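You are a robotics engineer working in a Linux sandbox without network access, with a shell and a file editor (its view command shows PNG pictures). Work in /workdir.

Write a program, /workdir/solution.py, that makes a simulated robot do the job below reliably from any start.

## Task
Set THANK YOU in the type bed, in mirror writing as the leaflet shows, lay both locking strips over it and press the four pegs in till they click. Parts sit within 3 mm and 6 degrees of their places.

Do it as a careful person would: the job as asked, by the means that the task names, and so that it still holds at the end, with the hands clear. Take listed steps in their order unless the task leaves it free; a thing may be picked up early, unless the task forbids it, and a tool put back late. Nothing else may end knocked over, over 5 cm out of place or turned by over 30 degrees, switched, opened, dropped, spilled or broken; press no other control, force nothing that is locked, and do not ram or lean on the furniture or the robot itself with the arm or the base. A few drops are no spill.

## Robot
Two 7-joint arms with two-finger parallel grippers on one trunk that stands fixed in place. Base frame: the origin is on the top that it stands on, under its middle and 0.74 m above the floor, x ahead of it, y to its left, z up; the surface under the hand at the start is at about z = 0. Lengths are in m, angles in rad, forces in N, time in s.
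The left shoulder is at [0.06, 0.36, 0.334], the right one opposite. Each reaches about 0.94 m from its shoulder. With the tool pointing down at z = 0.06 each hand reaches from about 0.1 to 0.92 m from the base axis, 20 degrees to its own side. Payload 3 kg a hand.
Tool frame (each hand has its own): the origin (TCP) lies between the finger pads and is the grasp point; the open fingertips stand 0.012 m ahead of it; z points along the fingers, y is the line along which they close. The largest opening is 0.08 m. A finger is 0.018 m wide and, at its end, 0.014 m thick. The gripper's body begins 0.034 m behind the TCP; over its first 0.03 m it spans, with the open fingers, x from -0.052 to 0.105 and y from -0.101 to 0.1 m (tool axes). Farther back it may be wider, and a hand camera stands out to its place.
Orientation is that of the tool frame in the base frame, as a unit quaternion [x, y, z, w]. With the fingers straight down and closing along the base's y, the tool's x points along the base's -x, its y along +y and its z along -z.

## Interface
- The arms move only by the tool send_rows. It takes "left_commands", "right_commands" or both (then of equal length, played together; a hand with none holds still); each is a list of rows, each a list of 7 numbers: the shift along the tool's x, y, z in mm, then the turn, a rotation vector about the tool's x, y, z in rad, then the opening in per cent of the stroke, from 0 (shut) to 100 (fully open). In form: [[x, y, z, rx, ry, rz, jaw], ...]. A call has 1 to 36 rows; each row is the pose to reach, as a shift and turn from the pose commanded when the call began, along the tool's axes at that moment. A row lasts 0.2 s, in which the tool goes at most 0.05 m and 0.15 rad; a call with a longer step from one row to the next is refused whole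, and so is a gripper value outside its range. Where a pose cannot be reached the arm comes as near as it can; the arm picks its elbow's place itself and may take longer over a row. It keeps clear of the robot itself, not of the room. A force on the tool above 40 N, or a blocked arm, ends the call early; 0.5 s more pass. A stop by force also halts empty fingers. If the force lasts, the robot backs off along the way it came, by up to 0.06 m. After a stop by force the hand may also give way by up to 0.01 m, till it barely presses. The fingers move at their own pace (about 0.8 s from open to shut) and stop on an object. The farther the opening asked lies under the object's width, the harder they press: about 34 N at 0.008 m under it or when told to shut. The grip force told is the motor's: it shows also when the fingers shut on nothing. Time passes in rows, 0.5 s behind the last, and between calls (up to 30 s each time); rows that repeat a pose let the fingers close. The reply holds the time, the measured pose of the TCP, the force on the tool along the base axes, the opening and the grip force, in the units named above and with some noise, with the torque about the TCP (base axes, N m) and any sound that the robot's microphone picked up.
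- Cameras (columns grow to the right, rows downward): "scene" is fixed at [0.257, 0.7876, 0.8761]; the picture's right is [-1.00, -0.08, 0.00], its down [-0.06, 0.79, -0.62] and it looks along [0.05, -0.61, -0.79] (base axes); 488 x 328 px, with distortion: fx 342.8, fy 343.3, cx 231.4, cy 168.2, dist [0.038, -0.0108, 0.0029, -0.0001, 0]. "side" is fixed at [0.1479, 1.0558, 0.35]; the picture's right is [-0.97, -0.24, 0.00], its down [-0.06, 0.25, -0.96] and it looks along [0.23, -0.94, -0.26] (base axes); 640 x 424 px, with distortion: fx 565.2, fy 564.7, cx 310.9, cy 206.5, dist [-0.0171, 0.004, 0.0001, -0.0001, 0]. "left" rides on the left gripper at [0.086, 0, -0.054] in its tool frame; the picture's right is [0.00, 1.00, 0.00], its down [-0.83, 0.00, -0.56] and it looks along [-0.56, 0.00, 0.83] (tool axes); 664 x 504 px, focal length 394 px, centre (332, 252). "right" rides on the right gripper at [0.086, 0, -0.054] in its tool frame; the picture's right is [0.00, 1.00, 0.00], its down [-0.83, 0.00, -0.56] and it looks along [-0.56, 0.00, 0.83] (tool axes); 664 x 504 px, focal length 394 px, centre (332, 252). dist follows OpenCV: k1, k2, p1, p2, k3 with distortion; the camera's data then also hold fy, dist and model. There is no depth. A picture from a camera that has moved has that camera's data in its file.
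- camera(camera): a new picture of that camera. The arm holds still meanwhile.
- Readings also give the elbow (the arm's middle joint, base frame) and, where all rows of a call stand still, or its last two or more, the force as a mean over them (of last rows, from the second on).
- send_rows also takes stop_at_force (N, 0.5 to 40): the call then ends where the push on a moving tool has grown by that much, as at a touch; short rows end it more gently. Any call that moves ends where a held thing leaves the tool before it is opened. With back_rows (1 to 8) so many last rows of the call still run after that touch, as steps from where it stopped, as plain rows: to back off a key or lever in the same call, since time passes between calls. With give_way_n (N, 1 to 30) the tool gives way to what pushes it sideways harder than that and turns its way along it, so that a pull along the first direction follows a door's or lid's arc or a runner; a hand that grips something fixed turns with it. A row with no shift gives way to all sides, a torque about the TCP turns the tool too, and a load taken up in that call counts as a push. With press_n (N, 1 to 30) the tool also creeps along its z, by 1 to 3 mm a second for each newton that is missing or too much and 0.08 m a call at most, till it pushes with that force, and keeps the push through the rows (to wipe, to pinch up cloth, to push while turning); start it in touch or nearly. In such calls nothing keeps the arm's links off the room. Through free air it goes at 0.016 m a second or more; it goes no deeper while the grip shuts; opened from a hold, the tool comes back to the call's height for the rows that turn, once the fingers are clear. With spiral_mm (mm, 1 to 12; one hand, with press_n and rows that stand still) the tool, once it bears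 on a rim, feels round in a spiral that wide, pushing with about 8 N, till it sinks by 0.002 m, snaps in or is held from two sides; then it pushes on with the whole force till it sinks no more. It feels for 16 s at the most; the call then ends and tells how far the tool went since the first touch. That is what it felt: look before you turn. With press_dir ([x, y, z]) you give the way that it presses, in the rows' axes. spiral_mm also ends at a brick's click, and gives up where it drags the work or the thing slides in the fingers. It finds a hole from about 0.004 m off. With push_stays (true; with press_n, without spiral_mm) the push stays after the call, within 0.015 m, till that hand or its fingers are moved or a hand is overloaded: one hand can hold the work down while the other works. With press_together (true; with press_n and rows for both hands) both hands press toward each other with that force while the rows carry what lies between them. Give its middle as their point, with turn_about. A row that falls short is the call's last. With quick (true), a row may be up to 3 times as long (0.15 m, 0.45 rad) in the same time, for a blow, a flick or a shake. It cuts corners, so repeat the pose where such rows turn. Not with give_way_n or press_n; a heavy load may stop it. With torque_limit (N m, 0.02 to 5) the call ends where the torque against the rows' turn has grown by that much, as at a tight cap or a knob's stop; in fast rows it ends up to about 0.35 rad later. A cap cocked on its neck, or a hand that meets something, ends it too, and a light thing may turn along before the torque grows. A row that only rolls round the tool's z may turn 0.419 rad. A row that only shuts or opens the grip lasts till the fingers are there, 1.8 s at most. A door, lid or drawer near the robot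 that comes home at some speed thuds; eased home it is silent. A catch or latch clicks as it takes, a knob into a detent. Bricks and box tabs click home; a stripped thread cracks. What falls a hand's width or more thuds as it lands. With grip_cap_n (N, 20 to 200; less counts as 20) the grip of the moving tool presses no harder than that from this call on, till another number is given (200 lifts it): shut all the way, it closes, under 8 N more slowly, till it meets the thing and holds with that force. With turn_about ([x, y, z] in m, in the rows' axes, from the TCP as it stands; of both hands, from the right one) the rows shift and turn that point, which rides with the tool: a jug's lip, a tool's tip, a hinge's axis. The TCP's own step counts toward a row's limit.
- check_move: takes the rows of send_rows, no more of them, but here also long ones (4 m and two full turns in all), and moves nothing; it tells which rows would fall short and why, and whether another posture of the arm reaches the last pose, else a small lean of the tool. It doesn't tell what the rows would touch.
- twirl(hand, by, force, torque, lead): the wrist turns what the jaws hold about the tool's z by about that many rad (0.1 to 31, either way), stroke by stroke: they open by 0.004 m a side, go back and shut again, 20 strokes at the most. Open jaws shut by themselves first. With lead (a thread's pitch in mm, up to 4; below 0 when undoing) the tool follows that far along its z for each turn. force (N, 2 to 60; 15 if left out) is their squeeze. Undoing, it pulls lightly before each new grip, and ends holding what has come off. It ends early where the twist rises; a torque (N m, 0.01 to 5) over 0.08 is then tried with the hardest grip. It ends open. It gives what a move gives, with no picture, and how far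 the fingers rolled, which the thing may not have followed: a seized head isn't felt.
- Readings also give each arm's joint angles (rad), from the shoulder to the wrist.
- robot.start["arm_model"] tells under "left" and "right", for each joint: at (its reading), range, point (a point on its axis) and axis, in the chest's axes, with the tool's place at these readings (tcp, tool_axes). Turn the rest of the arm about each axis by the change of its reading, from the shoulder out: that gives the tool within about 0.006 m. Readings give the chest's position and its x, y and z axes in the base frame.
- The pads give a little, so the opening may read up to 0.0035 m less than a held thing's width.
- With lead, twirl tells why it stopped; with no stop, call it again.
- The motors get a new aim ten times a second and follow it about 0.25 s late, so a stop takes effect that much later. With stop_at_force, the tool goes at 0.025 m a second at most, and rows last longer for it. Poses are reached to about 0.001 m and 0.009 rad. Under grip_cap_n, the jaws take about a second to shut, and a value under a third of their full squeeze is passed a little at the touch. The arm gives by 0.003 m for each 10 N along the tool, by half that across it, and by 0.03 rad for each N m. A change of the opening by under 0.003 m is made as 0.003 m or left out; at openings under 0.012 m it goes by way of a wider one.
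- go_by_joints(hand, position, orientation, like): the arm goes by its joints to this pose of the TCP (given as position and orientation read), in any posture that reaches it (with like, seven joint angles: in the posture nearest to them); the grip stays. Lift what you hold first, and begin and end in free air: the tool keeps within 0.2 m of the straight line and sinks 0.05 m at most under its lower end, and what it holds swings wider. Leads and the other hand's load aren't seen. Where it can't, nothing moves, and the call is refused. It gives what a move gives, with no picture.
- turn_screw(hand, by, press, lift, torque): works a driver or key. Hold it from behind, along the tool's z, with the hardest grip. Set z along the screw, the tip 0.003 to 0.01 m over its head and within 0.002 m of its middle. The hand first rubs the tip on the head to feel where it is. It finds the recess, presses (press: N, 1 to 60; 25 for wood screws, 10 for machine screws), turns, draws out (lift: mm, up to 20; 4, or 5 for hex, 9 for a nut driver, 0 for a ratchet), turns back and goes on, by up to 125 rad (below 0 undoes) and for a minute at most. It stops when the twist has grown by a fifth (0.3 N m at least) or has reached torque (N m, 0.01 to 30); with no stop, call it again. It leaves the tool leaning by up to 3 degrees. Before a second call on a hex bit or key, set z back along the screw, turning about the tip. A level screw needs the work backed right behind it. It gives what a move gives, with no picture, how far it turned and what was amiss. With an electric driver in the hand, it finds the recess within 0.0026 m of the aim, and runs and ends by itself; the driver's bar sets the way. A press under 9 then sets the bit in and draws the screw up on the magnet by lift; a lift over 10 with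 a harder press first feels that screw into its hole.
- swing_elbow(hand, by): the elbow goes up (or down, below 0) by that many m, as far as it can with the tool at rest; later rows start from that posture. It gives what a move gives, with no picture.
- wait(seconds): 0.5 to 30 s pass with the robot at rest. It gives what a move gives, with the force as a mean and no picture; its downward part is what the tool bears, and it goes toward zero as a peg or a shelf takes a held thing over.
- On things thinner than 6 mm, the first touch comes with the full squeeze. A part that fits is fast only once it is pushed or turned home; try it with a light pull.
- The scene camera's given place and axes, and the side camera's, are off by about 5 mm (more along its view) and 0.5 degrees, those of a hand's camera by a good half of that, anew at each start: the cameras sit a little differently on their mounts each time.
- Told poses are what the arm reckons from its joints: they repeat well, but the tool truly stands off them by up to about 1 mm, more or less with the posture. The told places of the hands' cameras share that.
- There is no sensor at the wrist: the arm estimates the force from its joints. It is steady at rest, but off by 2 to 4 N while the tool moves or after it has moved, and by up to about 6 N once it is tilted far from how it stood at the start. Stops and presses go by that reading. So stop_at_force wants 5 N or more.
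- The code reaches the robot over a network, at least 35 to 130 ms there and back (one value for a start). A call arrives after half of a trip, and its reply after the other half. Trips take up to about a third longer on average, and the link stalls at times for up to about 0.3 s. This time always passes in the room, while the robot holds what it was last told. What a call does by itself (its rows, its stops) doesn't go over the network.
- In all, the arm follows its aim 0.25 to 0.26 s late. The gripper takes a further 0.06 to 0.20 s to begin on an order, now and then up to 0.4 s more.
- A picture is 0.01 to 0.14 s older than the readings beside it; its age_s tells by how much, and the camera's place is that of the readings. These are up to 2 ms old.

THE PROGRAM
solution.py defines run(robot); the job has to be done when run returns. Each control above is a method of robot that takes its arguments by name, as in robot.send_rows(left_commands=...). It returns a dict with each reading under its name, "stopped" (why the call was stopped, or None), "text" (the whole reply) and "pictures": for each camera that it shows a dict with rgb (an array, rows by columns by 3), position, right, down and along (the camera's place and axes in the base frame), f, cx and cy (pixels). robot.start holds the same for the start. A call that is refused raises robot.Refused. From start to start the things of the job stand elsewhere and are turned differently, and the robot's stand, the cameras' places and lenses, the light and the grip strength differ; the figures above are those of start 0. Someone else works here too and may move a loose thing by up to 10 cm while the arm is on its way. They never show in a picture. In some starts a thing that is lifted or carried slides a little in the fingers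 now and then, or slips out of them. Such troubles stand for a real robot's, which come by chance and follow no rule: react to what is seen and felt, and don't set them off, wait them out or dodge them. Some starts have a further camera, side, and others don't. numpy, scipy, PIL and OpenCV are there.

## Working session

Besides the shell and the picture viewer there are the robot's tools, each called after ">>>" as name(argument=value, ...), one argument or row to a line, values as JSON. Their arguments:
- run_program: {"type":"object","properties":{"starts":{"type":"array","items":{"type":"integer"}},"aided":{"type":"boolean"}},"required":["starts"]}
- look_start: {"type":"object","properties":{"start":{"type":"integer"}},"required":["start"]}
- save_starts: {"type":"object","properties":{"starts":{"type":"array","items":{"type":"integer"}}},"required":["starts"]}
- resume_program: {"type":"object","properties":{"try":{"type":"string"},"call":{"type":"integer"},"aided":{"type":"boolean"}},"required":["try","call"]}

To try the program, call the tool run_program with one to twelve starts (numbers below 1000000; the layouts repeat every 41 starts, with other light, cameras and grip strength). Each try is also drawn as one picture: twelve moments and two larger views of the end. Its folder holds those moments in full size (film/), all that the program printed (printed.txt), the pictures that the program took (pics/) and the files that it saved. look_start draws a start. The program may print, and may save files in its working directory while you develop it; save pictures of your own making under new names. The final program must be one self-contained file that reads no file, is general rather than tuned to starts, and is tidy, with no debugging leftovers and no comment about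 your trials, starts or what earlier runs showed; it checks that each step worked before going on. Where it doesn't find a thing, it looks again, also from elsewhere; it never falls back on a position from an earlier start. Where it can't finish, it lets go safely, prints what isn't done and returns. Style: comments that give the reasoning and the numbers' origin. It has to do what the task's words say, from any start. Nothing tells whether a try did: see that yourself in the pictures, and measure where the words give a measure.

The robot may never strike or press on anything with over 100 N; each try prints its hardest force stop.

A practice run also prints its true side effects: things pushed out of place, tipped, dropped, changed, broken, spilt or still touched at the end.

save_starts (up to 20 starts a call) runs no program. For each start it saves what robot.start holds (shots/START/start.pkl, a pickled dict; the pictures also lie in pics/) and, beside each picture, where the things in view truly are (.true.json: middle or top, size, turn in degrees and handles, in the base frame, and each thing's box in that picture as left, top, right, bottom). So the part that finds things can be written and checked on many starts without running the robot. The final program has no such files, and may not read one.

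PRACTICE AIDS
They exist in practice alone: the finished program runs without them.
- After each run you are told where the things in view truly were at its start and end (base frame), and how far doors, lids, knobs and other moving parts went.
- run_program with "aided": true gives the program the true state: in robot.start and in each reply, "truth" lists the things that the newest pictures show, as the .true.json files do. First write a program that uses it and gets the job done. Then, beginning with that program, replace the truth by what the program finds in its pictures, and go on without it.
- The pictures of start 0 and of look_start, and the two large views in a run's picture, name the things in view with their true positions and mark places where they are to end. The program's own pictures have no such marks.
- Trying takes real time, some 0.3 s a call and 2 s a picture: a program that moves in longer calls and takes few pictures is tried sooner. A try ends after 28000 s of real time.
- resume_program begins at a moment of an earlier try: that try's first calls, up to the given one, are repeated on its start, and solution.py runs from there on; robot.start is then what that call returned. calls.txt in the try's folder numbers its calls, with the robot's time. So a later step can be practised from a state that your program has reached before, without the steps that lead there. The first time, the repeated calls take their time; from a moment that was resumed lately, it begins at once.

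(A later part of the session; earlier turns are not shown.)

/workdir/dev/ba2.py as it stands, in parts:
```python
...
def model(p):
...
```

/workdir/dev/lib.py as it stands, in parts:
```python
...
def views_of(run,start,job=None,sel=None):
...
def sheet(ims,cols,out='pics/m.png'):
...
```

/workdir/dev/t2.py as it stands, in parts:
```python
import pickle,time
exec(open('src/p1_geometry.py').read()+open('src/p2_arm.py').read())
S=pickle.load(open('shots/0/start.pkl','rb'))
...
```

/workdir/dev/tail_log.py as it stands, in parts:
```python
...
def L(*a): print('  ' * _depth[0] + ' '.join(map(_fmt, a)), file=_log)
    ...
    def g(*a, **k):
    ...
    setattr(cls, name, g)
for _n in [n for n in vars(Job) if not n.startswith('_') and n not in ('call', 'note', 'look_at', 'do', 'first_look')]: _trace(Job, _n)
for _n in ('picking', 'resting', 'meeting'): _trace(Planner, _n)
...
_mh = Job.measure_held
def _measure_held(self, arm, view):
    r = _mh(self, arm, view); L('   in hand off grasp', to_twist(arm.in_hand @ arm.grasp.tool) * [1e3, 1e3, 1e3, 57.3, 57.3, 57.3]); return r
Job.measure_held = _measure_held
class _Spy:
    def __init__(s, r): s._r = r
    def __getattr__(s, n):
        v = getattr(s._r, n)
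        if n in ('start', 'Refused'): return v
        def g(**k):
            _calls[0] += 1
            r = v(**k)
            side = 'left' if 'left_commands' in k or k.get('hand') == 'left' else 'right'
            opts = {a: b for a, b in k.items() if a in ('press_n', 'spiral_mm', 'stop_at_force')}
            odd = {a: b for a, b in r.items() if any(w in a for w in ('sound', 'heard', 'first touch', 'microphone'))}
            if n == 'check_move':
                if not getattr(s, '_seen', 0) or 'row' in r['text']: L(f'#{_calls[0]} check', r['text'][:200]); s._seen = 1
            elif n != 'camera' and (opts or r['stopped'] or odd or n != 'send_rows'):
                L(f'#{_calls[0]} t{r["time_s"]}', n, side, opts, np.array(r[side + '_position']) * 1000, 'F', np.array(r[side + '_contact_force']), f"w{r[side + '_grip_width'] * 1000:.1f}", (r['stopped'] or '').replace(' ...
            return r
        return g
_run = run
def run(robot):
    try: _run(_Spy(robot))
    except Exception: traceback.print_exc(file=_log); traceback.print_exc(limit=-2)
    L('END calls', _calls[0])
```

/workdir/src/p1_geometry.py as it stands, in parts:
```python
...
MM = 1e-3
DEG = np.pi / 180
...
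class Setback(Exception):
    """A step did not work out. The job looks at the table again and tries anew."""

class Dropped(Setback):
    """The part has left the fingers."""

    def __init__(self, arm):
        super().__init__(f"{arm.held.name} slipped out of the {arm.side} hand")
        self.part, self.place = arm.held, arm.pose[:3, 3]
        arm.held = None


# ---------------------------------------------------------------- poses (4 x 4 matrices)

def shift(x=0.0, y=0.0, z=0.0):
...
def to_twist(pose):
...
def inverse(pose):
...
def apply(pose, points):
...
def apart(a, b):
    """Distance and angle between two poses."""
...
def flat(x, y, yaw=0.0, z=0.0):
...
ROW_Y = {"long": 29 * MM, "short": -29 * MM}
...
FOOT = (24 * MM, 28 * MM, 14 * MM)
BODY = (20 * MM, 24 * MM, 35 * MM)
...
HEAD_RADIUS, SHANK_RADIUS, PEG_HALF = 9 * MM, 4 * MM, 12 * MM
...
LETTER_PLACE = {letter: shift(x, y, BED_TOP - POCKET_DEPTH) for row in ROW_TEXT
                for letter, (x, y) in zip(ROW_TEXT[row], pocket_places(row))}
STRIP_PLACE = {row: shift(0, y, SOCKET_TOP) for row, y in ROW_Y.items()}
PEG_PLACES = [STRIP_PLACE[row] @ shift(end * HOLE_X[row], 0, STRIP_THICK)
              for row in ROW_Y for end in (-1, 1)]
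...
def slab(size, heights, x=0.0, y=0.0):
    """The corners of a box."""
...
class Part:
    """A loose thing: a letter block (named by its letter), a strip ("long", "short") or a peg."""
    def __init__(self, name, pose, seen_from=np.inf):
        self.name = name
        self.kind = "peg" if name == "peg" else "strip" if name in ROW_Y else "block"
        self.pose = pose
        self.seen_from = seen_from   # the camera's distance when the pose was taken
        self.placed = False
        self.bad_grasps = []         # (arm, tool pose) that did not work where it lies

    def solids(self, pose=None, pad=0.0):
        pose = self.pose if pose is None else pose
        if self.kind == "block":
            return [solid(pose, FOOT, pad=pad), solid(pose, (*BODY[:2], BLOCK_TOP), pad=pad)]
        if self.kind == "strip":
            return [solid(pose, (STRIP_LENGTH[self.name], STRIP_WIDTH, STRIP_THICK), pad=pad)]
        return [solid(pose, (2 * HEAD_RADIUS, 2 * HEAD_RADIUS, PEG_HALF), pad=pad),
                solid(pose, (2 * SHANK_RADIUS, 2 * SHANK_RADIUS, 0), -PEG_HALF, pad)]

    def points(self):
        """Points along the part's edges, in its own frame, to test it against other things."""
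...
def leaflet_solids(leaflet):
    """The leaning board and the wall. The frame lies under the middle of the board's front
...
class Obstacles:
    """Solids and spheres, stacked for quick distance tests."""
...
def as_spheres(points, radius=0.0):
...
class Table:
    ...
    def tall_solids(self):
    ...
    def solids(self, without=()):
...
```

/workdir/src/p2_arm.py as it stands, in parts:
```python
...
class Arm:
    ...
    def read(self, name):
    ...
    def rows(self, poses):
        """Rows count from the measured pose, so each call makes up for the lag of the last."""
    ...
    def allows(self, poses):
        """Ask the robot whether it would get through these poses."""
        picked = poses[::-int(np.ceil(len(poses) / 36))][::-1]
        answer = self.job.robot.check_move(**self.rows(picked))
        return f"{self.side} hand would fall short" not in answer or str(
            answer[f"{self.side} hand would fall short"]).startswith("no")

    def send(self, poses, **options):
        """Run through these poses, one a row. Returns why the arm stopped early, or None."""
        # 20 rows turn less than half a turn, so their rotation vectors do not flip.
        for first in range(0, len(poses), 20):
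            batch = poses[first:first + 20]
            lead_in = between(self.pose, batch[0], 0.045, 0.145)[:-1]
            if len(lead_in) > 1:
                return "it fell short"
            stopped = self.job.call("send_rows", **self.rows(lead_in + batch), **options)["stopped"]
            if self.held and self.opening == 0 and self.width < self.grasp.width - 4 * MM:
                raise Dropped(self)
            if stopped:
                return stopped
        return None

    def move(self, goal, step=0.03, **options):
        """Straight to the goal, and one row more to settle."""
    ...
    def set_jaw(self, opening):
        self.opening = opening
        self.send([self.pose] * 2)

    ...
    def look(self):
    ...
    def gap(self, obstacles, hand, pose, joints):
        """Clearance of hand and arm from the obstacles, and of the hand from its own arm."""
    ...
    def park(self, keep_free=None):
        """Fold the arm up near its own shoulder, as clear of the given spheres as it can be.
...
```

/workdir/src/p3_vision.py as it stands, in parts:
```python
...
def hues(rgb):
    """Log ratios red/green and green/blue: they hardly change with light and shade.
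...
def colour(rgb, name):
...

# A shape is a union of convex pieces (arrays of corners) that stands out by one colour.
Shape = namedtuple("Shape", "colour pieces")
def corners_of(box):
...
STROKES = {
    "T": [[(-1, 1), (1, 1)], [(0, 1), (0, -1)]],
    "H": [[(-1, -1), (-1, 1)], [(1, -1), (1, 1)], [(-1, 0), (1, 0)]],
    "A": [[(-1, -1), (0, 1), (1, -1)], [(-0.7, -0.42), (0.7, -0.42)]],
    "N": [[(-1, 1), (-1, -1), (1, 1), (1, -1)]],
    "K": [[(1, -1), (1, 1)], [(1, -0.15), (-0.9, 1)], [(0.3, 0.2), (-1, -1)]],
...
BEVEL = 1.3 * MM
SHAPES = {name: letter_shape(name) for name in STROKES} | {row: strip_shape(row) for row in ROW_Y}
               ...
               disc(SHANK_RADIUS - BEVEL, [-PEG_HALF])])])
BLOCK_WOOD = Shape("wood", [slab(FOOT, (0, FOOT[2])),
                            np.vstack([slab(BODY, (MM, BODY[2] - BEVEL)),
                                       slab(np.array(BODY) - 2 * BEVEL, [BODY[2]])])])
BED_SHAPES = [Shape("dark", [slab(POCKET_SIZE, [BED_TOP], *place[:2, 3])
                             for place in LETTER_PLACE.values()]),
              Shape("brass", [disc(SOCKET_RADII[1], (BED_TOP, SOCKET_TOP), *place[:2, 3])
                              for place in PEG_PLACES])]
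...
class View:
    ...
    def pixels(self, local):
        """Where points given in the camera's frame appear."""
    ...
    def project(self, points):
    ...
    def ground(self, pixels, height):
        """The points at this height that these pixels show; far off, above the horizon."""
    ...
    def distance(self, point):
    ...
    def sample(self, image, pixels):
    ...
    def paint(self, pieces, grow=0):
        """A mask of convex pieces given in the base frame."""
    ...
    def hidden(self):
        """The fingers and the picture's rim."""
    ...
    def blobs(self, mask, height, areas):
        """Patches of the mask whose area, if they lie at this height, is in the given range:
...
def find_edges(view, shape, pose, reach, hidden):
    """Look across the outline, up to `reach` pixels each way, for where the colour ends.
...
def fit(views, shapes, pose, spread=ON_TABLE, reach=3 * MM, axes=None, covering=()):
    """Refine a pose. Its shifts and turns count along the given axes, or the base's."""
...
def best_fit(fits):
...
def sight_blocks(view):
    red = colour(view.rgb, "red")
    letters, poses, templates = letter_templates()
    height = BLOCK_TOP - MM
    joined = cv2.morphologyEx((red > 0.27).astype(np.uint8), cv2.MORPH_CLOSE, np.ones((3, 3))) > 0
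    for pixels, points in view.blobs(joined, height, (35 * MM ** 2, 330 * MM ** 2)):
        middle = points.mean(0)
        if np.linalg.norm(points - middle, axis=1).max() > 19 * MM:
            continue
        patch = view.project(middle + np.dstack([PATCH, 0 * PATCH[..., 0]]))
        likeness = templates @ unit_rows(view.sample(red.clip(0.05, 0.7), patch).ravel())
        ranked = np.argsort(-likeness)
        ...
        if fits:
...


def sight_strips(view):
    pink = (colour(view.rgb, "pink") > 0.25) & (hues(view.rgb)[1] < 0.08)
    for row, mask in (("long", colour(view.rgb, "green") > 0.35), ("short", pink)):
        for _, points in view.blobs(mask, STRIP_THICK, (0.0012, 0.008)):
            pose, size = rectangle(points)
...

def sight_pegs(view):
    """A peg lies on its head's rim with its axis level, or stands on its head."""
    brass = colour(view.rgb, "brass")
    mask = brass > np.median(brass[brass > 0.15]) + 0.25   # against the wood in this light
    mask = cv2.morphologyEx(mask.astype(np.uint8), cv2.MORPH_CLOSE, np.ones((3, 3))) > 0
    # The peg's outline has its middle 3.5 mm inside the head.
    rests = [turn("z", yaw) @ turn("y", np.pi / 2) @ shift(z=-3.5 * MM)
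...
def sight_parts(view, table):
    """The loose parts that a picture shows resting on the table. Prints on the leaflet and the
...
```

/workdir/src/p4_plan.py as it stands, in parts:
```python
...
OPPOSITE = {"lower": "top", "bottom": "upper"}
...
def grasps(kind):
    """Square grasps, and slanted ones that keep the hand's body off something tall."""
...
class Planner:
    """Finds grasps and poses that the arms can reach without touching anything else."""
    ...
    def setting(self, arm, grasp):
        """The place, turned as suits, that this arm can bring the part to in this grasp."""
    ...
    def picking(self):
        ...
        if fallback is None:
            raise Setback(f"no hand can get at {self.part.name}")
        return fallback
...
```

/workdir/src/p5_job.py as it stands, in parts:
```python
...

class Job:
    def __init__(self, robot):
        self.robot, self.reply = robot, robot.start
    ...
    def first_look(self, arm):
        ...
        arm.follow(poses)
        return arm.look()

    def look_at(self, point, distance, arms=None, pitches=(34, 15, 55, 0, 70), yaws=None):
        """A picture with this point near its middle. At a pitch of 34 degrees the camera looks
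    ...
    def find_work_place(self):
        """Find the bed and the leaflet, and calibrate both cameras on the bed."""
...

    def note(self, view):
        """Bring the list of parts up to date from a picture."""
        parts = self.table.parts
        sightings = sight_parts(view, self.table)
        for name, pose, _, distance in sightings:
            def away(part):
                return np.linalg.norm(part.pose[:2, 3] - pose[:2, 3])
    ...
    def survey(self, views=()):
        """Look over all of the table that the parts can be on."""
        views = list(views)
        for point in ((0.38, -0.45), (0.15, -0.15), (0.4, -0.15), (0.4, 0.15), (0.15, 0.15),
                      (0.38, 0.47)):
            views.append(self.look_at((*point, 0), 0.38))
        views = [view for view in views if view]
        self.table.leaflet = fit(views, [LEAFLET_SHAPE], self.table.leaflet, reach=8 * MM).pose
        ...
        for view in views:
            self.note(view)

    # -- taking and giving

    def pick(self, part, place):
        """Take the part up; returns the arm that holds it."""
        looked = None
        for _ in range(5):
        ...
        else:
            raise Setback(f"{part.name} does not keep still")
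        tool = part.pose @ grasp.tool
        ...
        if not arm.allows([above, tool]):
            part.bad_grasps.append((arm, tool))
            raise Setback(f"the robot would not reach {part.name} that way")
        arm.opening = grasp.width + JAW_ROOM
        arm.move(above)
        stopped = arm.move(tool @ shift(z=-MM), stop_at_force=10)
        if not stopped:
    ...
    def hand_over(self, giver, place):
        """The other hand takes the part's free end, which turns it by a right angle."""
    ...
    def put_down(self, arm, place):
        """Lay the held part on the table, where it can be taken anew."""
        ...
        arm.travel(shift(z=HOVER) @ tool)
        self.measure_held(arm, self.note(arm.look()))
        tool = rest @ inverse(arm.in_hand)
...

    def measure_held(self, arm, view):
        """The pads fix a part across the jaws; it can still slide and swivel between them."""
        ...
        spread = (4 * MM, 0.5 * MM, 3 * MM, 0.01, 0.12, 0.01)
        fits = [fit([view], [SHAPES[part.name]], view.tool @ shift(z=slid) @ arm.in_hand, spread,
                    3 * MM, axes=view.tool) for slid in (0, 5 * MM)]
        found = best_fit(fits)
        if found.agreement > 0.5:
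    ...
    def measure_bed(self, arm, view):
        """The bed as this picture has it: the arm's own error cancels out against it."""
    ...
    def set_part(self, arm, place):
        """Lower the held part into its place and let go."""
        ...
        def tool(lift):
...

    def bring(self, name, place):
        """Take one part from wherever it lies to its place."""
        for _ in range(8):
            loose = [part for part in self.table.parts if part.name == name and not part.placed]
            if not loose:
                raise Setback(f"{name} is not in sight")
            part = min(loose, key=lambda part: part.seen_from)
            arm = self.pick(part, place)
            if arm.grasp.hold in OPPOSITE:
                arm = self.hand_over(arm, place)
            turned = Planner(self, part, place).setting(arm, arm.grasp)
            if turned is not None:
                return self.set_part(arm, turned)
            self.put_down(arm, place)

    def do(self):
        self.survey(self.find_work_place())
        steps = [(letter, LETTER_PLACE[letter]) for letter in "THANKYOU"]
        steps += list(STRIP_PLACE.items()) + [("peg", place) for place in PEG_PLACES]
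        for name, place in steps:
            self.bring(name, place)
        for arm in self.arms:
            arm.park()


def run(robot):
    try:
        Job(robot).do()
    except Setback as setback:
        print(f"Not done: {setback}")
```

View /workdir/runs/013_start0/film.png

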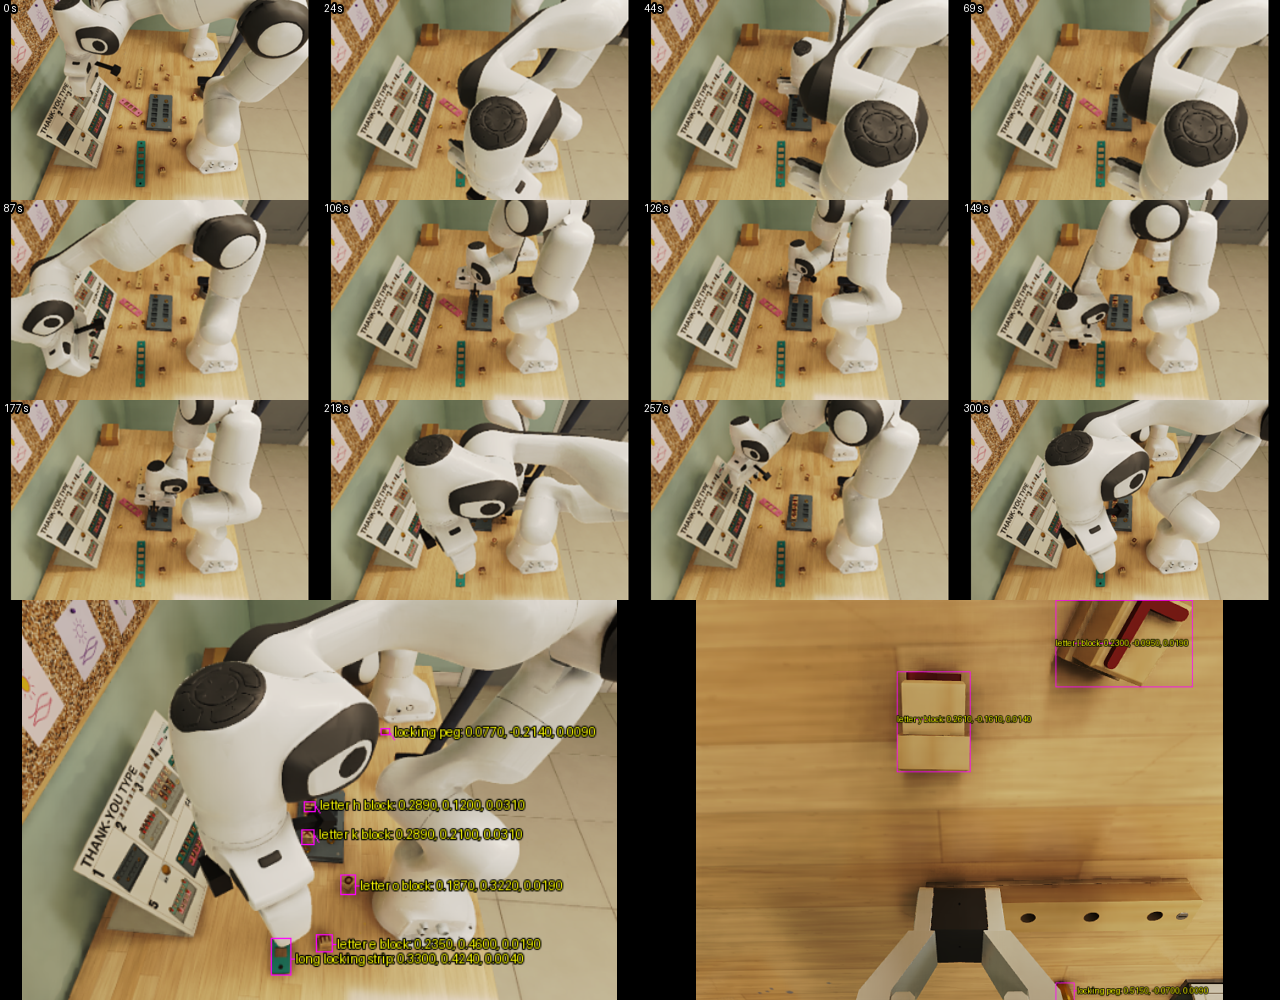

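```bash
cd /workdir && cat >> dev/lib.py <<'E'
def saved(run,ks,start=None):
    """views with the mount they had"""
    start=int(run.split('start')[-1]); out=[]
    for k in ks:
        job,(v,)=views_of(run,start,sel=[k]); v.arm.mount=v.P['mount']; v.number=k; out.append(v)
    return out
def crop(v,items,centre,size=0.03,out=300,text=''):
    c=v.project(centre); r=size*v.focal/v.distance(centre); sc=out/(2*r)
    M=np.array([[sc,0,-(c[0]-r)*sc],[0,sc,-(c[1]-r)*sc]])
    im=cv2.warpAffine(np.ascontiguousarray(v.P['rgb'][...,::-1]),M,(out,out),flags=cv2.INTER_CUBIC)
    h=cv2.warpAffine(v.hidden.astype(np.uint8),M,(out,out),flags=0)
    cv2.drawContours(im,cv2.findContours(h,cv2.RETR_LIST,cv2.CHAIN_APPROX_NONE)[0],-1,(255,255,0),1)
    for shapes,pose in items:
        loc=inverse(v.pose)@pose
        for sh in shapes:
            p,n,e,f=find_edges(v,sh,loc,2,v.hidden)
            u=v.pixels(apply(loc,p)); miss=abs(((u-e)*n).sum(1))
            for a,m,ff in zip(u@M[:,:2].T+M[:,2],miss,f): cv2.circle(im,tuple(np.round(a).astype(int)),1,(255,0,0) if ff and m<max(1,0.35e-3*v.focal/v.distance(centre)) else (0,255,255),-1)
    cv2.putText(im,text,(3,14),0,0.5,(255,255,255),1)
    return im
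E
python - <<'E'
exec(open('dev/lib.py').read())
ims=[]
for v in saved('runs/013_start0',(15,16,17,20,28,31)):
    h=v.P['held']; it=[([SHAPES[h[0]],BLOCK_WOOD],v.tool@h[1])] if h else []
    ims.append(crop(v,it,v.tool[:3,3],0.04,420,str(v.number)))
sheet(ims,3)
E
```

```text
(no output)
```

View /workdir/pics/m.png

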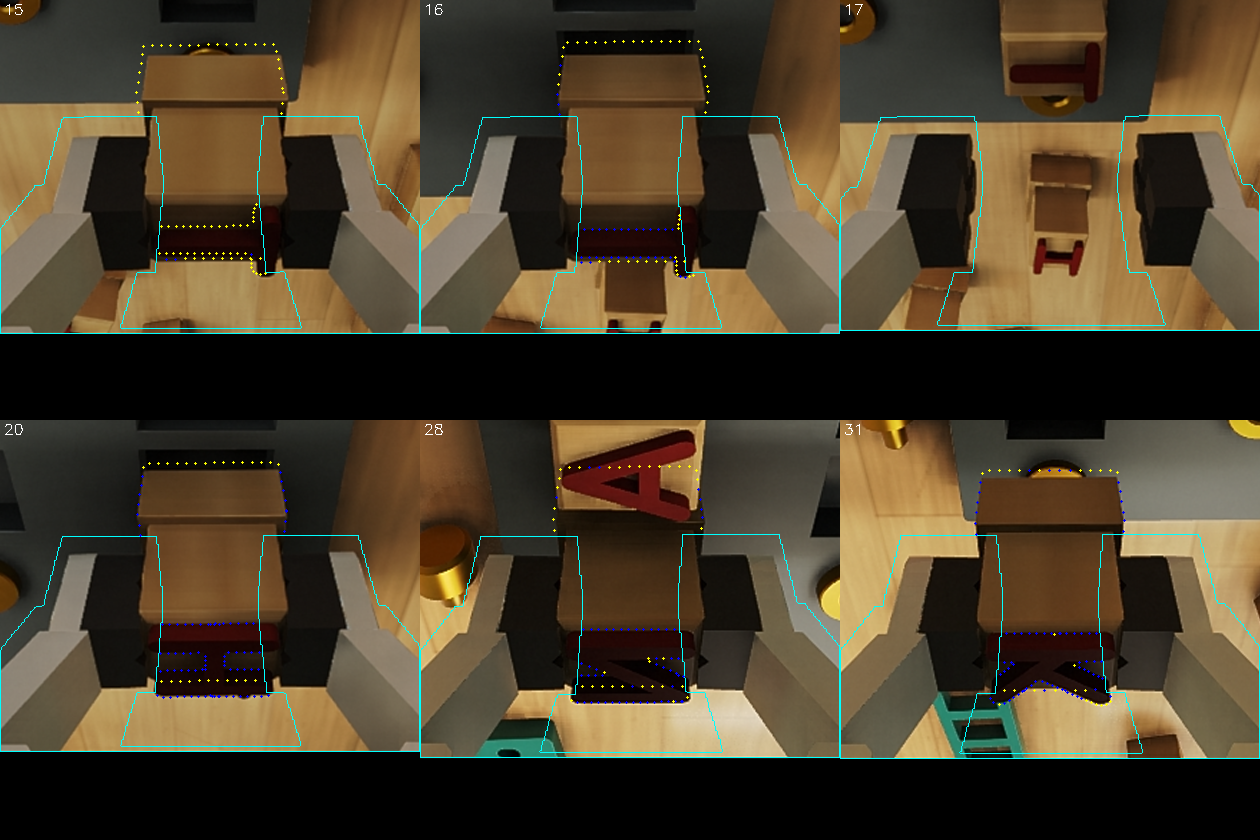

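```bash
cd /workdir && ls runs/013_start0/film | tail -5; python - <<'E'
import cv2,glob,numpy as np
f=sorted(glob.glob('/workdir/runs/013_start0/film/*'))
for x in f[-3:]: print(x,cv2.imread(x).shape)
im=cv2.imread('/workdir/runs/013_start0/film.png'); print(im.shape)
a=cv2.resize(im[650:800,860:1010],None,fx=4,fy=4,interpolation=cv2.INTER_CUBIC)
exec(open('dev/lib.py').read())
v,=saved('runs/013_start0',(36,))
p=flat(0.3058,-0.1519,178.9*DEG)
b=crop(v,[([SHAPES['Y'],BLOCK_WOOD],p)],apply(p,[0,0,0.015]),0.03,600)
sheet([a,b],2)
E
```

```text
07_149s.png
08_177s.png
09_218s.png
10_257s.png
11_300s.png
/workdir/runs/013_start0/film/09_218s.png (400, 640, 3)
/workdir/runs/013_start0/film/10_257s.png (400, 640, 3)
/workdir/runs/013_start0/film/11_300s.png (400, 640, 3)
(1000, 1280, 3)
```

View /workdir/pics/m.png

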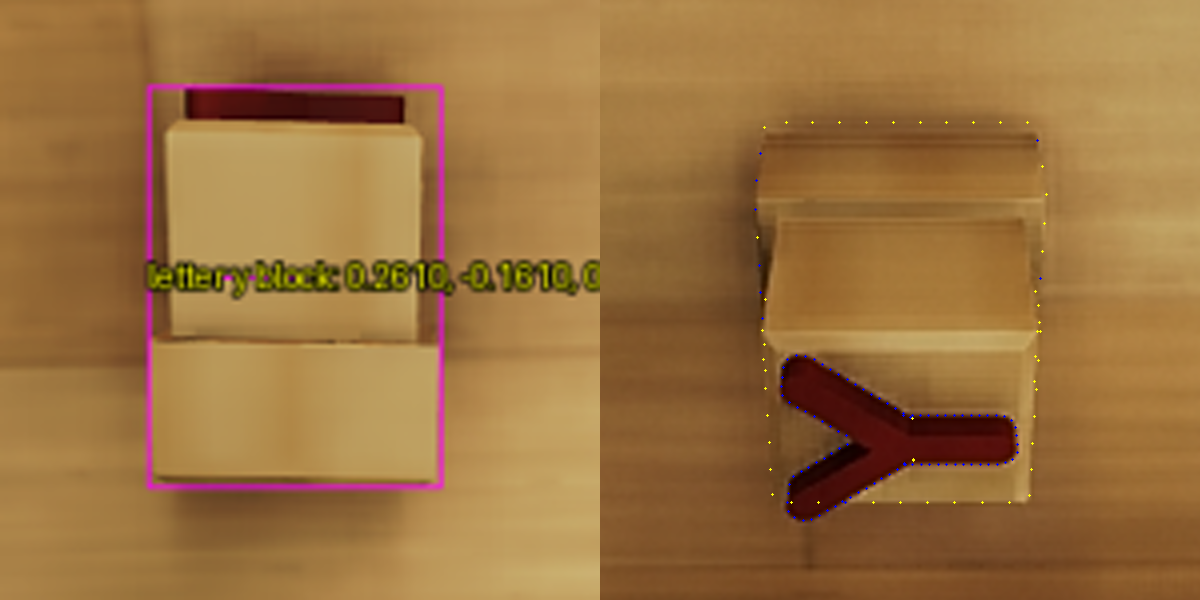

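```bash
cd /workdir && python - <<'E'
exec(open('dev/lib.py').read())
V=[v for v in saved('runs/013_start0',range(14,36)) if v.P['held']]
for b in (1.3,2,2.6):
    b*=MM
    W=Shape("wood",[np.vstack([slab(FOOT,(b,FOOT[2])),slab(np.array(FOOT)-2*b,[0])]),BLOCK_WOOD.pieces[1]])
    print(b)
    for v in V:
        n,ih=v.P['held']; g=min((g for g in grasps('block')),key=lambda g:apart(ih@g.tool,np.eye(4))[1])
        f=fit([v],[SHAPES[n],W],v.tool@inverse(g.tool),(4*MM,0.5*MM,3*MM,0.01,0.12,0.01),3*MM,axes=v.tool)
        print('  ',v.number,n,(to_twist(inverse(v.tool)@f.pose@g.tool)*[1e3,1e3,1e3,57,57,57]).round(1)[[0,2,4]],round(f.agreement,2),f.seen,end=';')
    print()
E
```

```text
0.0013000000000000002
   15 T [-1.5  1.3  0.4] 0.8 82;   16 T [-1.4  1.3 -0.3] 0.9 80;   19 H [0.4 0.5 0.1] 0.82 108;   20 H [-0.1  0.9 -0.2] 0.87 109;   23 A [1.9 0.9 0.6] 0.83 86;   24 A [ 1.1  1.  -0.5] 0.84 85;   27 N [-1.7  0.7 -0.6] 0.85 92;   28 N [-0.3 -0.2  0.3] 0.7 92;   31 K [-1.9  0.4 -0.7] 0.89 97;   32 K [-0.3 -0.3  0.3] 0.76 96;   35 Y [-0.6  0.7 -0.9] 0.83 112;
0.002
   15 T [-1.3  1.2  0.6] 0.91 81;   16 T [-1.   1.1  0.4] 0.89 80;   19 H [0.5 0.4 0.2] 0.8 107;   20 H [0.7 0.4 0.2] 0.88 107;   23 A [1.5 1.1 0.3] 0.79 85;   24 A [1.7 0.7 0.2] 0.82 85;   27 N [-1.   0.3 -0.1] 0.85 92;   28 N [-0.3 -0.2  0.4] 0.73 91;   31 K [-1.2 -0.  -0.3] 0.88 96;   32 K [-0.8 -0.1  0. ] 0.73 96;   35 Y [ 0.1  0.3 -0.5] 0.82 112;
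0.0026000000000000003
   15 T [-0.6  0.8  1. ] 0.83 92;   16 T [-2.1  2.   4. ] 0.97 89;   19 H [1.  0.2 0.4] 0.8 107;   20 H [1.3 0.1 0.6] 0.87 106;   23 A [1.9 0.9 0.6] 0.78 86;   24 A [2.1 0.5 0.8] 0.81 86;   27 N [-0.2 -0.1  0.4] 0.79 104;   28 N [ 0.9 -0.9  0.9] 0.59 102;   31 K [-0.4 -0.5  0.2] 0.79 106;   32 K [-0.5 -0.2  0.1] 0.66 108;   35 Y [ 0.7 -0.1 -0.1] 0.82 111;
```

```bash
cd /workdir && python - <<'E'
s=open('src/p3_vision.py').read()
s=s.replace('''BLOCK_WOOD = Shape("wood", [slab(FOOT, (0, FOOT[2])),
                            np.vstack([slab(BODY, (MM, BODY[2] - BEVEL)),
                                       slab(np.array(BODY) - 2 * BEVEL, [BODY[2]])])])''','''BLOCK_WOOD = Shape("wood", [   # the foot has a 2 mm chamfer that leads it into its pocket
    np.vstack([slab(FOOT, (2 * MM, FOOT[2])), slab(np.array(FOOT) - 4 * MM, [0])]),
    np.vstack([slab(BODY, (MM, BODY[2] - BEVEL)), slab(np.array(BODY) - 2 * BEVEL, [BODY[2]])])])''')
s=s.replace('''# A shape is a union''','''def coloured(rgb, name):
    """The pixels that have a part's colour."""
    amount = colour(rgb, name)
    if name == "brass":   # warm light takes the wood close to brass, so compare with the wood
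        mask = amount > np.median(amount[amount > min(0.15, amount.mean())]) + 0.25
    elif name == "pink":
        mask = (amount > 0.25) & (hues(rgb)[1] < 0.08)
    else:
        mask = amount > {"red": 0.27, "green": 0.35}[name]
    return cv2.morphologyEx(mask.astype(np.uint8), cv2.MORPH_CLOSE, np.ones((3, 3))) > 0


# A shape is a union''')
s=s.replace('''    joined = cv2.morphologyEx((red > 0.27).astype(np.uint8), cv2.MORPH_CLOSE, np.ones((3, 3))) > 0
    for pixels, points in view.blobs(joined, height, (35 * MM ** 2, 330 * MM ** 2)):''','''    for _, points in view.blobs(coloured(view.rgb, "red"), height, (35 * MM ** 2, 330 * MM ** 2)):''')
s=s.replace('''    pink = (colour(view.rgb, "pink") > 0.25) & (hues(view.rgb)[1] < 0.08)
    for row, mask in (("long", colour(view.rgb, "green") > 0.35), ("short", pink)):
''','''    for row in ROW_Y:
        mask = coloured(view.rgb, SHAPES[row].colour)
''')
a=s.index('    brass = colour(view.rgb, "brass")'); b=s.index("    # The peg's outline has")
s=s[:a]+'    mask = coloured(view.rgb, "brass")\n'+s[b:]
s+='''

# ---------------------------------------------------------------- finding a fallen part

def stray_colour(view, name, table):
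    """Two masks: the part's colour where no known thing accounts for it, and what can't be
    judged because a known thing of a like colour is in the way."""
    like = {"peg": ["peg"], "long": []}.get(name, [*STROKES, "short"])
    pieces = [apply(part.pose, piece) for part in table.parts if part.name in like
              for piece in SHAPES[part.name].pieces]
    pieces.append(corners_of(leaflet_solids(table.leaflet)[0]))
    if name == "peg":
        pieces += [apply(table.bed, piece) for piece in BED_SHAPES[1].pieces]
    in_front = [piece for piece in pieces if apply(inverse(view.pose), piece)[:, 2].min() > 0.01]
    masked = view.hidden | view.paint(in_front, grow=5)
    return coloured(view.rgb, SHAPES[name].colour) & ~masked, masked


def stray_spots(view, name, table):
    """Pixels at the middles of patches that could be this part, the largest patch first."""
    tall, least = Obstacles(table.tall_solids()), {"peg": 70, "long": 900, "short": 600}.get(name, 8)
    patches = view.blobs(stray_colour(view, name, table)[0], 0.02, (least * MM ** 2, 0.008))
    return [pixels.mean(0) for pixels, points in sorted(patches, key=lambda each: -len(each[0]))
            if view.distance(points.mean(0)) < 0.6
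            and tall.gap(as_spheres(np.linspace(points.mean(0), view.pose[:3, 3], 60))) > 0]


def search_pose(views, name, spot, table):
    """The pose of a part that may lie any way up and on anything, from pictures taken all round
    it. The first picture has it at the pixel `spot`."""
    random, shape = np.random.default_rng(0), SHAPES[name]
    sizes = np.array([np.linalg.norm(np.ptp(piece, axis=0)) for piece in shape.pieces])
    chosen = random.choice(len(sizes), 120, p=sizes / sizes.sum())
    cloud = np.array([random.dirichlet((1, 1)) @ random.choice(shape.pieces[k], 2) for k in chosen])
    span = np.linalg.norm(cloud - cloud.mean(0), axis=1).max()
    masks = [stray_colour(view, name, table) for view in views]

    def near(view, mask, point, radius):
        pixels = np.argwhere(mask)[:, ::-1]
        reach = radius * view.focal / view.distance(point)
        return pixels[np.linalg.norm(pixels - view.project(point), axis=1) < reach]

    # Its height is where the other pictures have most of the colour.
    middle = max((views[0].ground(spot, height)[0] for height in np.arange(0, 0.08, 0.003)),
                 key=lambda point: sum(len(near(view, mask, point, 0.8 * span))
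                                       for view, (mask, _) in zip(views, masks)))
    evidence = []
    for view, (mask, masked) in zip(views, masks):
        pixels = near(view, mask, middle, 1.7 * span)
        to_colour = cv2.distanceTransform((~mask).astype(np.uint8), cv2.DIST_L2, 3)
        evidence.append((view, to_colour * ~masked, len(pixels),
                         random.choice(pixels, 30) if len(pixels) else pixels))
    solid_points = Part(name, None).points()

    def misfit(poses):
        """How far the shape is from the colour and the colour from the shape, in m."""
        points = cloud @ poses[:, :3, :3].transpose(0, 2, 1) + poses[:, None, :3, 3]
        lowest = (poses[:, 2, :3] @ solid_points.T).min(1) + poses[:, 2, 3]
        total = np.maximum(-3 * MM - lowest, 0)
        for view, to_colour, count, samples in evidence:
            scale, pixels = view.distance(middle) / view.focal, view.project(points)
            shown = np.ones(pixels.shape[:2], bool)
            if name in STROKES:   # seen from behind, the body hides most of its letter
                eye = ((view.pose[:3, 3] - poses[:, None, :3, 3]) @ poses[:, :3, :3])
                share = (cloud[:, 2] - BODY[2]) / np.maximum(cloud[:, 2] - eye[..., 2], 1e-6)
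                crossing = cloud[:, :2] + share[..., None] * (eye[..., :2] - cloud[:, :2])
                shown = (abs(crossing) > np.array(BODY[:2]) / 2 - BEVEL / 2).any(-1)
            limit = span / 3
            total += (np.minimum(view.sample(to_colour, pixels) * scale, limit) * shown).mean(1)
            if count:
                pixels = np.where(shown[..., None], pixels, 1e4).astype(np.float32)
                squares = ((pixels ** 2).sum(2)[..., None] - 2 * pixels @ samples.T.astype(np.float32)
                           ).min(1) + (samples ** 2).sum(1)
                total += (np.minimum(np.sqrt(abs(squares)) * scale, limit).mean(1)
                          * min(1.0, count * scale ** 2 / (0.8 * span ** 2)))
        return total

    def placed(turns, middles):
        poses = np.tile(np.eye(4), (len(middles), 1, 1))
        poses[:, :3, :3] = turns.as_matrix()
        poses[:, :3, 3] = middles - turns.apply(cloud.mean(0))
        return poses

    # 4000 attitudes are some 15 degrees apart; the best are then improved by ever smaller jolts.
    poses = placed(Rotation.from_quat(random.normal(size=(4000, 4))), np.tile(middle, (4000, 1)))
    costs = np.concatenate([misfit(some) for some in np.split(poses, 8)])
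    results = []
    for pose in poses[np.argsort(costs)[:16]]:
        for jolt in 0.8 ** np.arange(12):
            steps = jolt * random.normal(size=(40, 6)) * (np.arange(40) > 0)[:, None]
            tries = placed(Rotation.from_rotvec(0.2 * steps[:, :3]) * Rotation.from_matrix(pose[:3, :3]),
                           apply(pose, cloud.mean(0)) + span / 5 * steps[:, 3:])
            costs = misfit(tries)
            pose = tries[costs.argmin()]
        results.append((costs.min(), pose))
    results.sort(key=lambda result: result[0])
    fits = []
    for cost, pose in results:
        facing = [view for view in views if name not in STROKES
                  or pose[:3, 2] @ (view.pose[:3, 3] - middle) > 0.15 * view.distance(middle)]
        if facing and cost < 1.3 * results[0][0]:
            fits.append(fit(facing, [shape], pose, (3 * MM,) * 3 + (0.15,) * 3, 2.5 * MM))
    return best_fit(fits)
'''
open('src/p3_vision.py','w').write(s)

s=open('src/p1_geometry.py').read()
old=s[s.index('class Dropped'):s.index('# ---------------------------------------------------------------- poses')]
s=s.replace(old,'''class Lost(Setback):
    """A part is not where it should be; it was last known to be at `place`."""

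    def __init__(self, part, place, reason):
        super().__init__(f"{part} {reason}")
        self.part, self.place = part, place


''')
s=s.replace('''        self.bad_grasps = []         # (arm, tool pose) that did not work where it lies
''','''        self.bad_grasps = []         # (arm, tool pose) that did not work where it lies

    def __str__(self):
        return {"peg": "a peg", "strip": f"the {self.name} strip"}.get(self.kind, f"block {self.name}")

    def on_table(self):
        """Whether it rests on the table the way the parts are laid out."""
        upright, height = self.pose[2, 2:]
        if self.kind == "peg":
            return abs(upright) < 0.08 and abs(height - HEAD_RADIUS) < 3 * MM
        return upright > 0.997 and abs(height) < 3 * MM
''')
open('src/p1_geometry.py','w').write(s)

s=open('src/p2_arm.py').read()
s=s.replace('''            if self.held and self.opening == 0 and self.width < self.grasp.width - 4 * MM:
                raise Dropped(self)
''','''            if self.held and self.width < self.grasp.width - 4 * MM:
                part, self.held, place = self.held, None, self.pose[:3, 3]
                self.move(shift(z=0.04) @ self.pose)   # it may have come to rest close by
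                raise Lost(part, place, f"slipped out of the {self.side} hand")
''')
s=s.replace('''        answer = self.job.robot.check_move(**self.rows(picked))
        return f"{self.side} hand would fall short" not in answer or str(
            answer[f"{self.side} hand would fall short"]).startswith("no")
''','''        return f"{self.side} hand would fall short" not in self.job.robot.check_move(
            **self.rows(picked))
''')
s=s.replace('''        self.opening = opening
        self.send([self.pose] * 2)''','''        self.opening = opening
        self.send([self.pose] * 2)''')
open('src/p2_arm.py','w').write(s)

s=open('src/p4_plan.py').read()
s=s.replace('{self.part.name}','{self.part}')
open('src/p4_plan.py','w').write(s)

s=open('src/p5_job.py').read()
s=s.replace('{part.name}','{part}')
s=s.replace('''    def note(self, view):
        """Bring the list of parts up to date from a picture."""
        parts = self.table.parts
        sightings = sight_parts(view, self.table)
        for name, pose, _, distance in sightings:
''','''    def note(self, view, but=None):
        """Bring the list of parts up to date from a picture; parts named `but` are left out."""
        parts = self.table.parts
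        for name, pose, _, distance in sight_parts(view, self.table):
            if name == but:
                continue

''')
s=s.replace('''        for point in ((0.38, -0.45), (0.15, -0.15), (0.4, -0.15), (0.4, 0.15), (0.15, 0.15),
                      (0.38, 0.47)):
            views.append(self.look_at((*point, 0), 0.38))
''','''        views += [self.look_at(point, 0.38) for point in SURVEY_POINTS]
''')
s=s.replace('''class Job:
''','''STEPS = ([(letter, LETTER_PLACE[letter]) for letter in "THANKYOU"] + list(STRIP_PLACE.items())
         + [("peg", place) for place in PEG_PLACES])
# From 0.38 m a picture takes in 0.64 by 0.48 m; these cover what the arms can reach of the table.
SURVEY_POINTS = [(0.38, -0.45, 0), (0.15, -0.15, 0), (0.4, -0.15, 0), (0.4, 0.15, 0),
                 (0.15, 0.15, 0), (0.38, 0.47, 0)]


class Job:
''')
s=s.replace('''    # -- taking and giving
''','''    def search(self, name, around=None):
        """Look for a part that has fallen or was moved: round its last place, then everywhere,
        from above and then aslant."""
        near = [] if around is None else [(*around[:2], 0)]
        looks = [(point, 0.3, (34, 15, 55, 0), None) for point in near]
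        looks += [(point, 0.3, (0, 15), [yaw, yaw + 0.5, yaw - 0.5])
                  for point in near for yaw in np.arange(3) * 2 * np.pi / 3]
        looks += [(point, 0.38, pitches, None)
                  for pitches in ((34, 15, 55, 0), (0, 60)) for point in SURVEY_POINTS]
        tried = []
        for point, distance, pitches, yaws in looks:
            view = self.look_at(point, distance, None, pitches, yaws)
            for spot in stray_spots(self.note(view, but=name), name, self.table)[:3] if view else []:
                rough = view.ground(spot, 0.02)[0]
                if any(np.linalg.norm(rough - earlier) < 0.025 for earlier in tried):
                    continue
                tried.append(rough)
                views = [view] + self.look_round(rough, view.arm)
                found = search_pose(views, name, spot, self.table)
                if found.agreement > 0.55:
                    self.table.parts.append(Part(name, found.pose, 0.2))
                    return self.table.parts[-1]
        raise Setback(f"{Part(name, None)} is nowhere to be seen")

    def look_round(self, point, arm):
        """Close pictures from four sides, as far as they can be had, and one from above."""
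        x, y = point[:2] - arm.model.shoulder[:2]
        views = [self.look_at(point, 0.2, [arm, arm.other], (-8, 8), [yaw, yaw + 0.35, yaw - 0.35])
                 for yaw in np.arctan2(y, x) + DEG * np.array([-135, -45, 45, 135])]
        return [view for view in views + [self.look_at(point, 0.2, [arm, arm.other])] if view]

    def is_set(self, view, name, place):
        """Whether the picture shows such a part at this place in the bed. One that stands 3 mm
        too high is seen about as far to the side."""
        home = self.measure_bed(view.arm, view) @ place
        covering = [corners_of(box) for part in self.table.parts
                    if part.placed and part.kind == "block" and name not in STROKES
                    for box in part.solids(pad=MM)[1:]]
        found = fit([view], [SHAPES[name]._replace(pieces=SHAPES[name].pieces[:1])
                             if name == "peg" else SHAPES[name]],
                    home, (0.005, 0.005, 0, 0, 0, 0.05), 2.5 * MM, covering=covering)
        return found.agreement > 0.55 and apart(found.pose, home)[0] < 2.5 * MM

    def inspect(self):
        """Look at the bed and return the steps that are not done."""
        views = [self.look_at(self.table.bed[:3, 3] + [0, 0, 0.03], 0.24)]
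        undone = []
        for name, place in STEPS:
            home = self.table.bed @ place
            there = [part for part in self.table.parts if part.placed and part.name == name
                     and np.linalg.norm(part.pose[:3, 3] - home[:3, 3]) < 0.01]
            if name != "peg" and any(self.is_set(view, name, place) for view in views):
                if not there:
                    self.table.parts.append(Part(name, home))
                    self.table.parts[-1].placed = True
            elif name != "peg" or not there:
                undone.append((name, place))
        return undone

    # -- taking and giving
''')
s=s.replace('''        self.note(view)
        if part.pose is expected:
            found = fit([view], [SHAPES[part.name]], expected, reach=4 * MM)
            if found.agreement < 0.55:
                self.table.parts.remove(part)
                raise Setback(f"{part} is no longer where it was")
''','''        # A fallen part has just been measured from all sides, which is better than from one.
        self.note(view, but=None if part.on_table() else part.name)
        if part.pose is expected and part.on_table():
            found = fit([view], [SHAPES[part.name]], expected, reach=4 * MM)
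            if found.agreement < 0.55:
                raise Lost(part, expected[:3, 3], "is no longer where it was")
''')
s=s.replace('''            part.bad_grasps.append((arm, tool))
            raise Setback(f"the {arm.side} hand missed {part}")
''','''            part.bad_grasps.append((arm, tool))
            if not part.on_table():
                raise Lost(part, tool[:3, 3], "was missed")
            raise Setback(f"the {arm.side} hand missed {part}")
''')
s=s.replace('''        fits = [fit([view], [SHAPES[part.name]], view.tool @ shift(z=slid) @ arm.in_hand, spread,
                    3 * MM, axes=view.tool) for slid in (0, 5 * MM)]
''','''        shapes = [SHAPES[part.name]] + [BLOCK_WOOD] * (part.kind == "block" and over_bed)
        fits = [fit([view], shapes, view.tool @ shift(z=slid) @ arm.in_hand, spread,
                    3 * MM, axes=view.tool) for slid in (0, 5 * MM)]
''')
s=s.replace('def measure_held(self, arm, view):','def measure_held(self, arm, view, over_bed=True):').replace('self.measure_held(arm, self.note(arm.look()))','self.measure_held(arm, self.note(arm.look()), over_bed=False)')
s=s.replace('''        arm.look()

    def bring''','''        if not self.is_set(arm.look(), part.name, place):
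            part.placed = False
            raise Lost(part, part.pose[:3, 3], "did not stay in its place")

    def bring''')
a=s.index('    def bring('); b=s.index('def run(robot)')
s=s[:a]+'''    def bring(self, name, place):
        """Take one part from wherever it lies to its place."""
        lost_at, reason = None, None
        for _ in range(10):
            try:
                arm = next((arm for arm in self.arms if arm.held), None)
                if arm is None:
                    loose = [part for part in self.table.parts
                             if part.name == name and not part.placed]
                    if lost_at is not None or not loose:
                        around, lost_at = lost_at, None
                        loose = [self.search(name, around)]
                    arm = self.pick(min(loose, key=lambda part: part.seen_from), place)
                if arm.grasp.hold in OPPOSITE:
                    arm = self.hand_over(arm, place)
                turned = Planner(self, arm.held, place).setting(arm, arm.grasp)
                if turned is not None:
                    return self.set_part(arm, turned)
                self.put_down(arm, place)
            except Lost as lost:
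                self.table.parts.remove(lost.part)
                lost_at, reason = lost.place, lost
            except Setback as setback:
                reason = setback
        raise Setback(f"{Part(name, None)} is not in its place ({reason})")

    def do(self):
        self.survey(self.find_work_place())
        for name, place in self.inspect():
            self.bring(name, place)
        for arm in self.arms:
            arm.park()


'''+s[b:]
open('src/p5_job.py','w').write(s)
s=open('dev/tail_log.py').read()
s=s.replace("def _measure_held(self, arm, view):\n    r = _mh(self, arm, view);","def _measure_held(self, arm, view, **k):\n    r = _mh(self, arm, view, **k);")
s=s.replace("class _Spy:","""_sp = search_pose
def search_pose(views, name, spot, table):
    t = time.time(); r = _sp(views, name, spot, table); L('search_pose', [v.number for v in views][:5], name, spot, r if r.pose is not None else None, f'{time.time() - t:.1f}s')
    pickle.dump(([v.number for v in views], name, spot, table.bed, table.leaflet, [(p.name, p.pose) for p in table.parts]), open(f'search{views[0].number}_{views[-1].number}.pkl', 'wb')); return r
class _Spy:""")
s=s.replace("('call', 'note', 'look_at', 'do', 'first_look')","('call', 'note', 'look_at', 'do', 'first_look', 'measure_bed', 'measure_held', 'look_round')")
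s=s.replace("    try: _run(_Spy(robot))","    if 'arm_model' not in robot.start: robot.start['arm_model'] = pickle.loads(_MODEL)\n    try: _run(_Spy(robot))")
s=s.replace("_run = run\n","_run = run\n_MODEL = None\n")
open('dev/tail_log.py','w').write(s)
E
python dev/build.py dev/tail_save.py dev/tail_log.py && python -c "exec(open('/workdir/dev/lib.py').read())"
```

```text
(no output)
```

>>> resume_program(
  try="013_start0",
  call=178,
)

```text
start 0: the program ran to its end; ended at 322 s after 11 calls; force stops 0; side effects: none; picture: runs/014_start0/film.png
truly, at the start (base frame, m): letter t block middle [0.382, 0.247, 0.019], turned -94.0 degrees; letter h block middle [0.29, -0.015, 0.019], turned 174.0 degrees; letter a block middle [0.429, 0.376, 0.019], turned 89.0 degrees; letter n block middle [0.449, -0.023, 0.019], turned 23.0 degrees; letter k block middle [0.141, 0.199, 0.019], turned -81.0 degrees; long locking strip middle [0.33, 0.424, 0.004], turned 95.0 degrees; letter y block middle [0.264, -0.176, 0.019], turned -162.0 degrees; letter o block middle [0.187, 0.322, 0.019], turned -32.0 degrees; letter u block middle [0.08, 0.042, 0.019], turned 19.0 degrees; short locking strip middle [0.417, 0.127, 0.004], turned -38.0 degrees; locking peg middle [0.452, 0.255, 0.009], turned 30.0 degrees; locking peg middle [0.341, 0.222, 0.009], turned 92.0 degrees; locking peg middle [0.077, -0.214, 0.009], turned 158.0 degrees; locking peg middle [0.515, -0.07, 0.009], turned -60.0 degrees; leaflet middle [0.605, 0.252, 0.133], turned -91.0 degrees; carton of blank cards middle [0.64, -0.47, 0.035], turned -83.0 degrees
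truly, at the end (base frame, m): letter t block middle [0.289, 0.09, 0.031], turned -90.0 degrees; letter h block middle [0.289, 0.12, 0.031], turned 90.0 degrees; letter a block middle [0.289, 0.15, 0.031], turned -90.0 degrees; letter n block middle [0.289, 0.18, 0.031], turned 91.0 degrees; letter k block middle [0.289, 0.21, 0.031], turned -90.0 degrees; long locking strip middle [0.33, 0.424, 0.004], turned 95.0 degrees; letter y block middle [0.255, -0.165, 0.011], turned 9.0 degrees; letter o block middle [0.187, 0.322, 0.019], turned -32.0 degrees; letter u block middle [0.08, 0.042, 0.019], turned 19.0 degrees; short locking strip middle [0.417, 0.127, 0.004], turned -38.0 degrees; locking peg middle [0.452, 0.255, 0.009], turned 30.0 degrees; locking peg middle [0.341, 0.222, 0.009], turned 92.0 degrees; locking peg middle [0.515, -0.07, 0.009], turned -60.0 degrees; letter l block middle [0.23, -0.095, 0.019], turned -110.0 degrees; letter e block middle [0.235, 0.46, 0.019], turned -75.0 degrees; leaflet middle [0.605, 0.252, 0.133], turned -91.0 degrees
Not done: the left camera could not be calibrated
```

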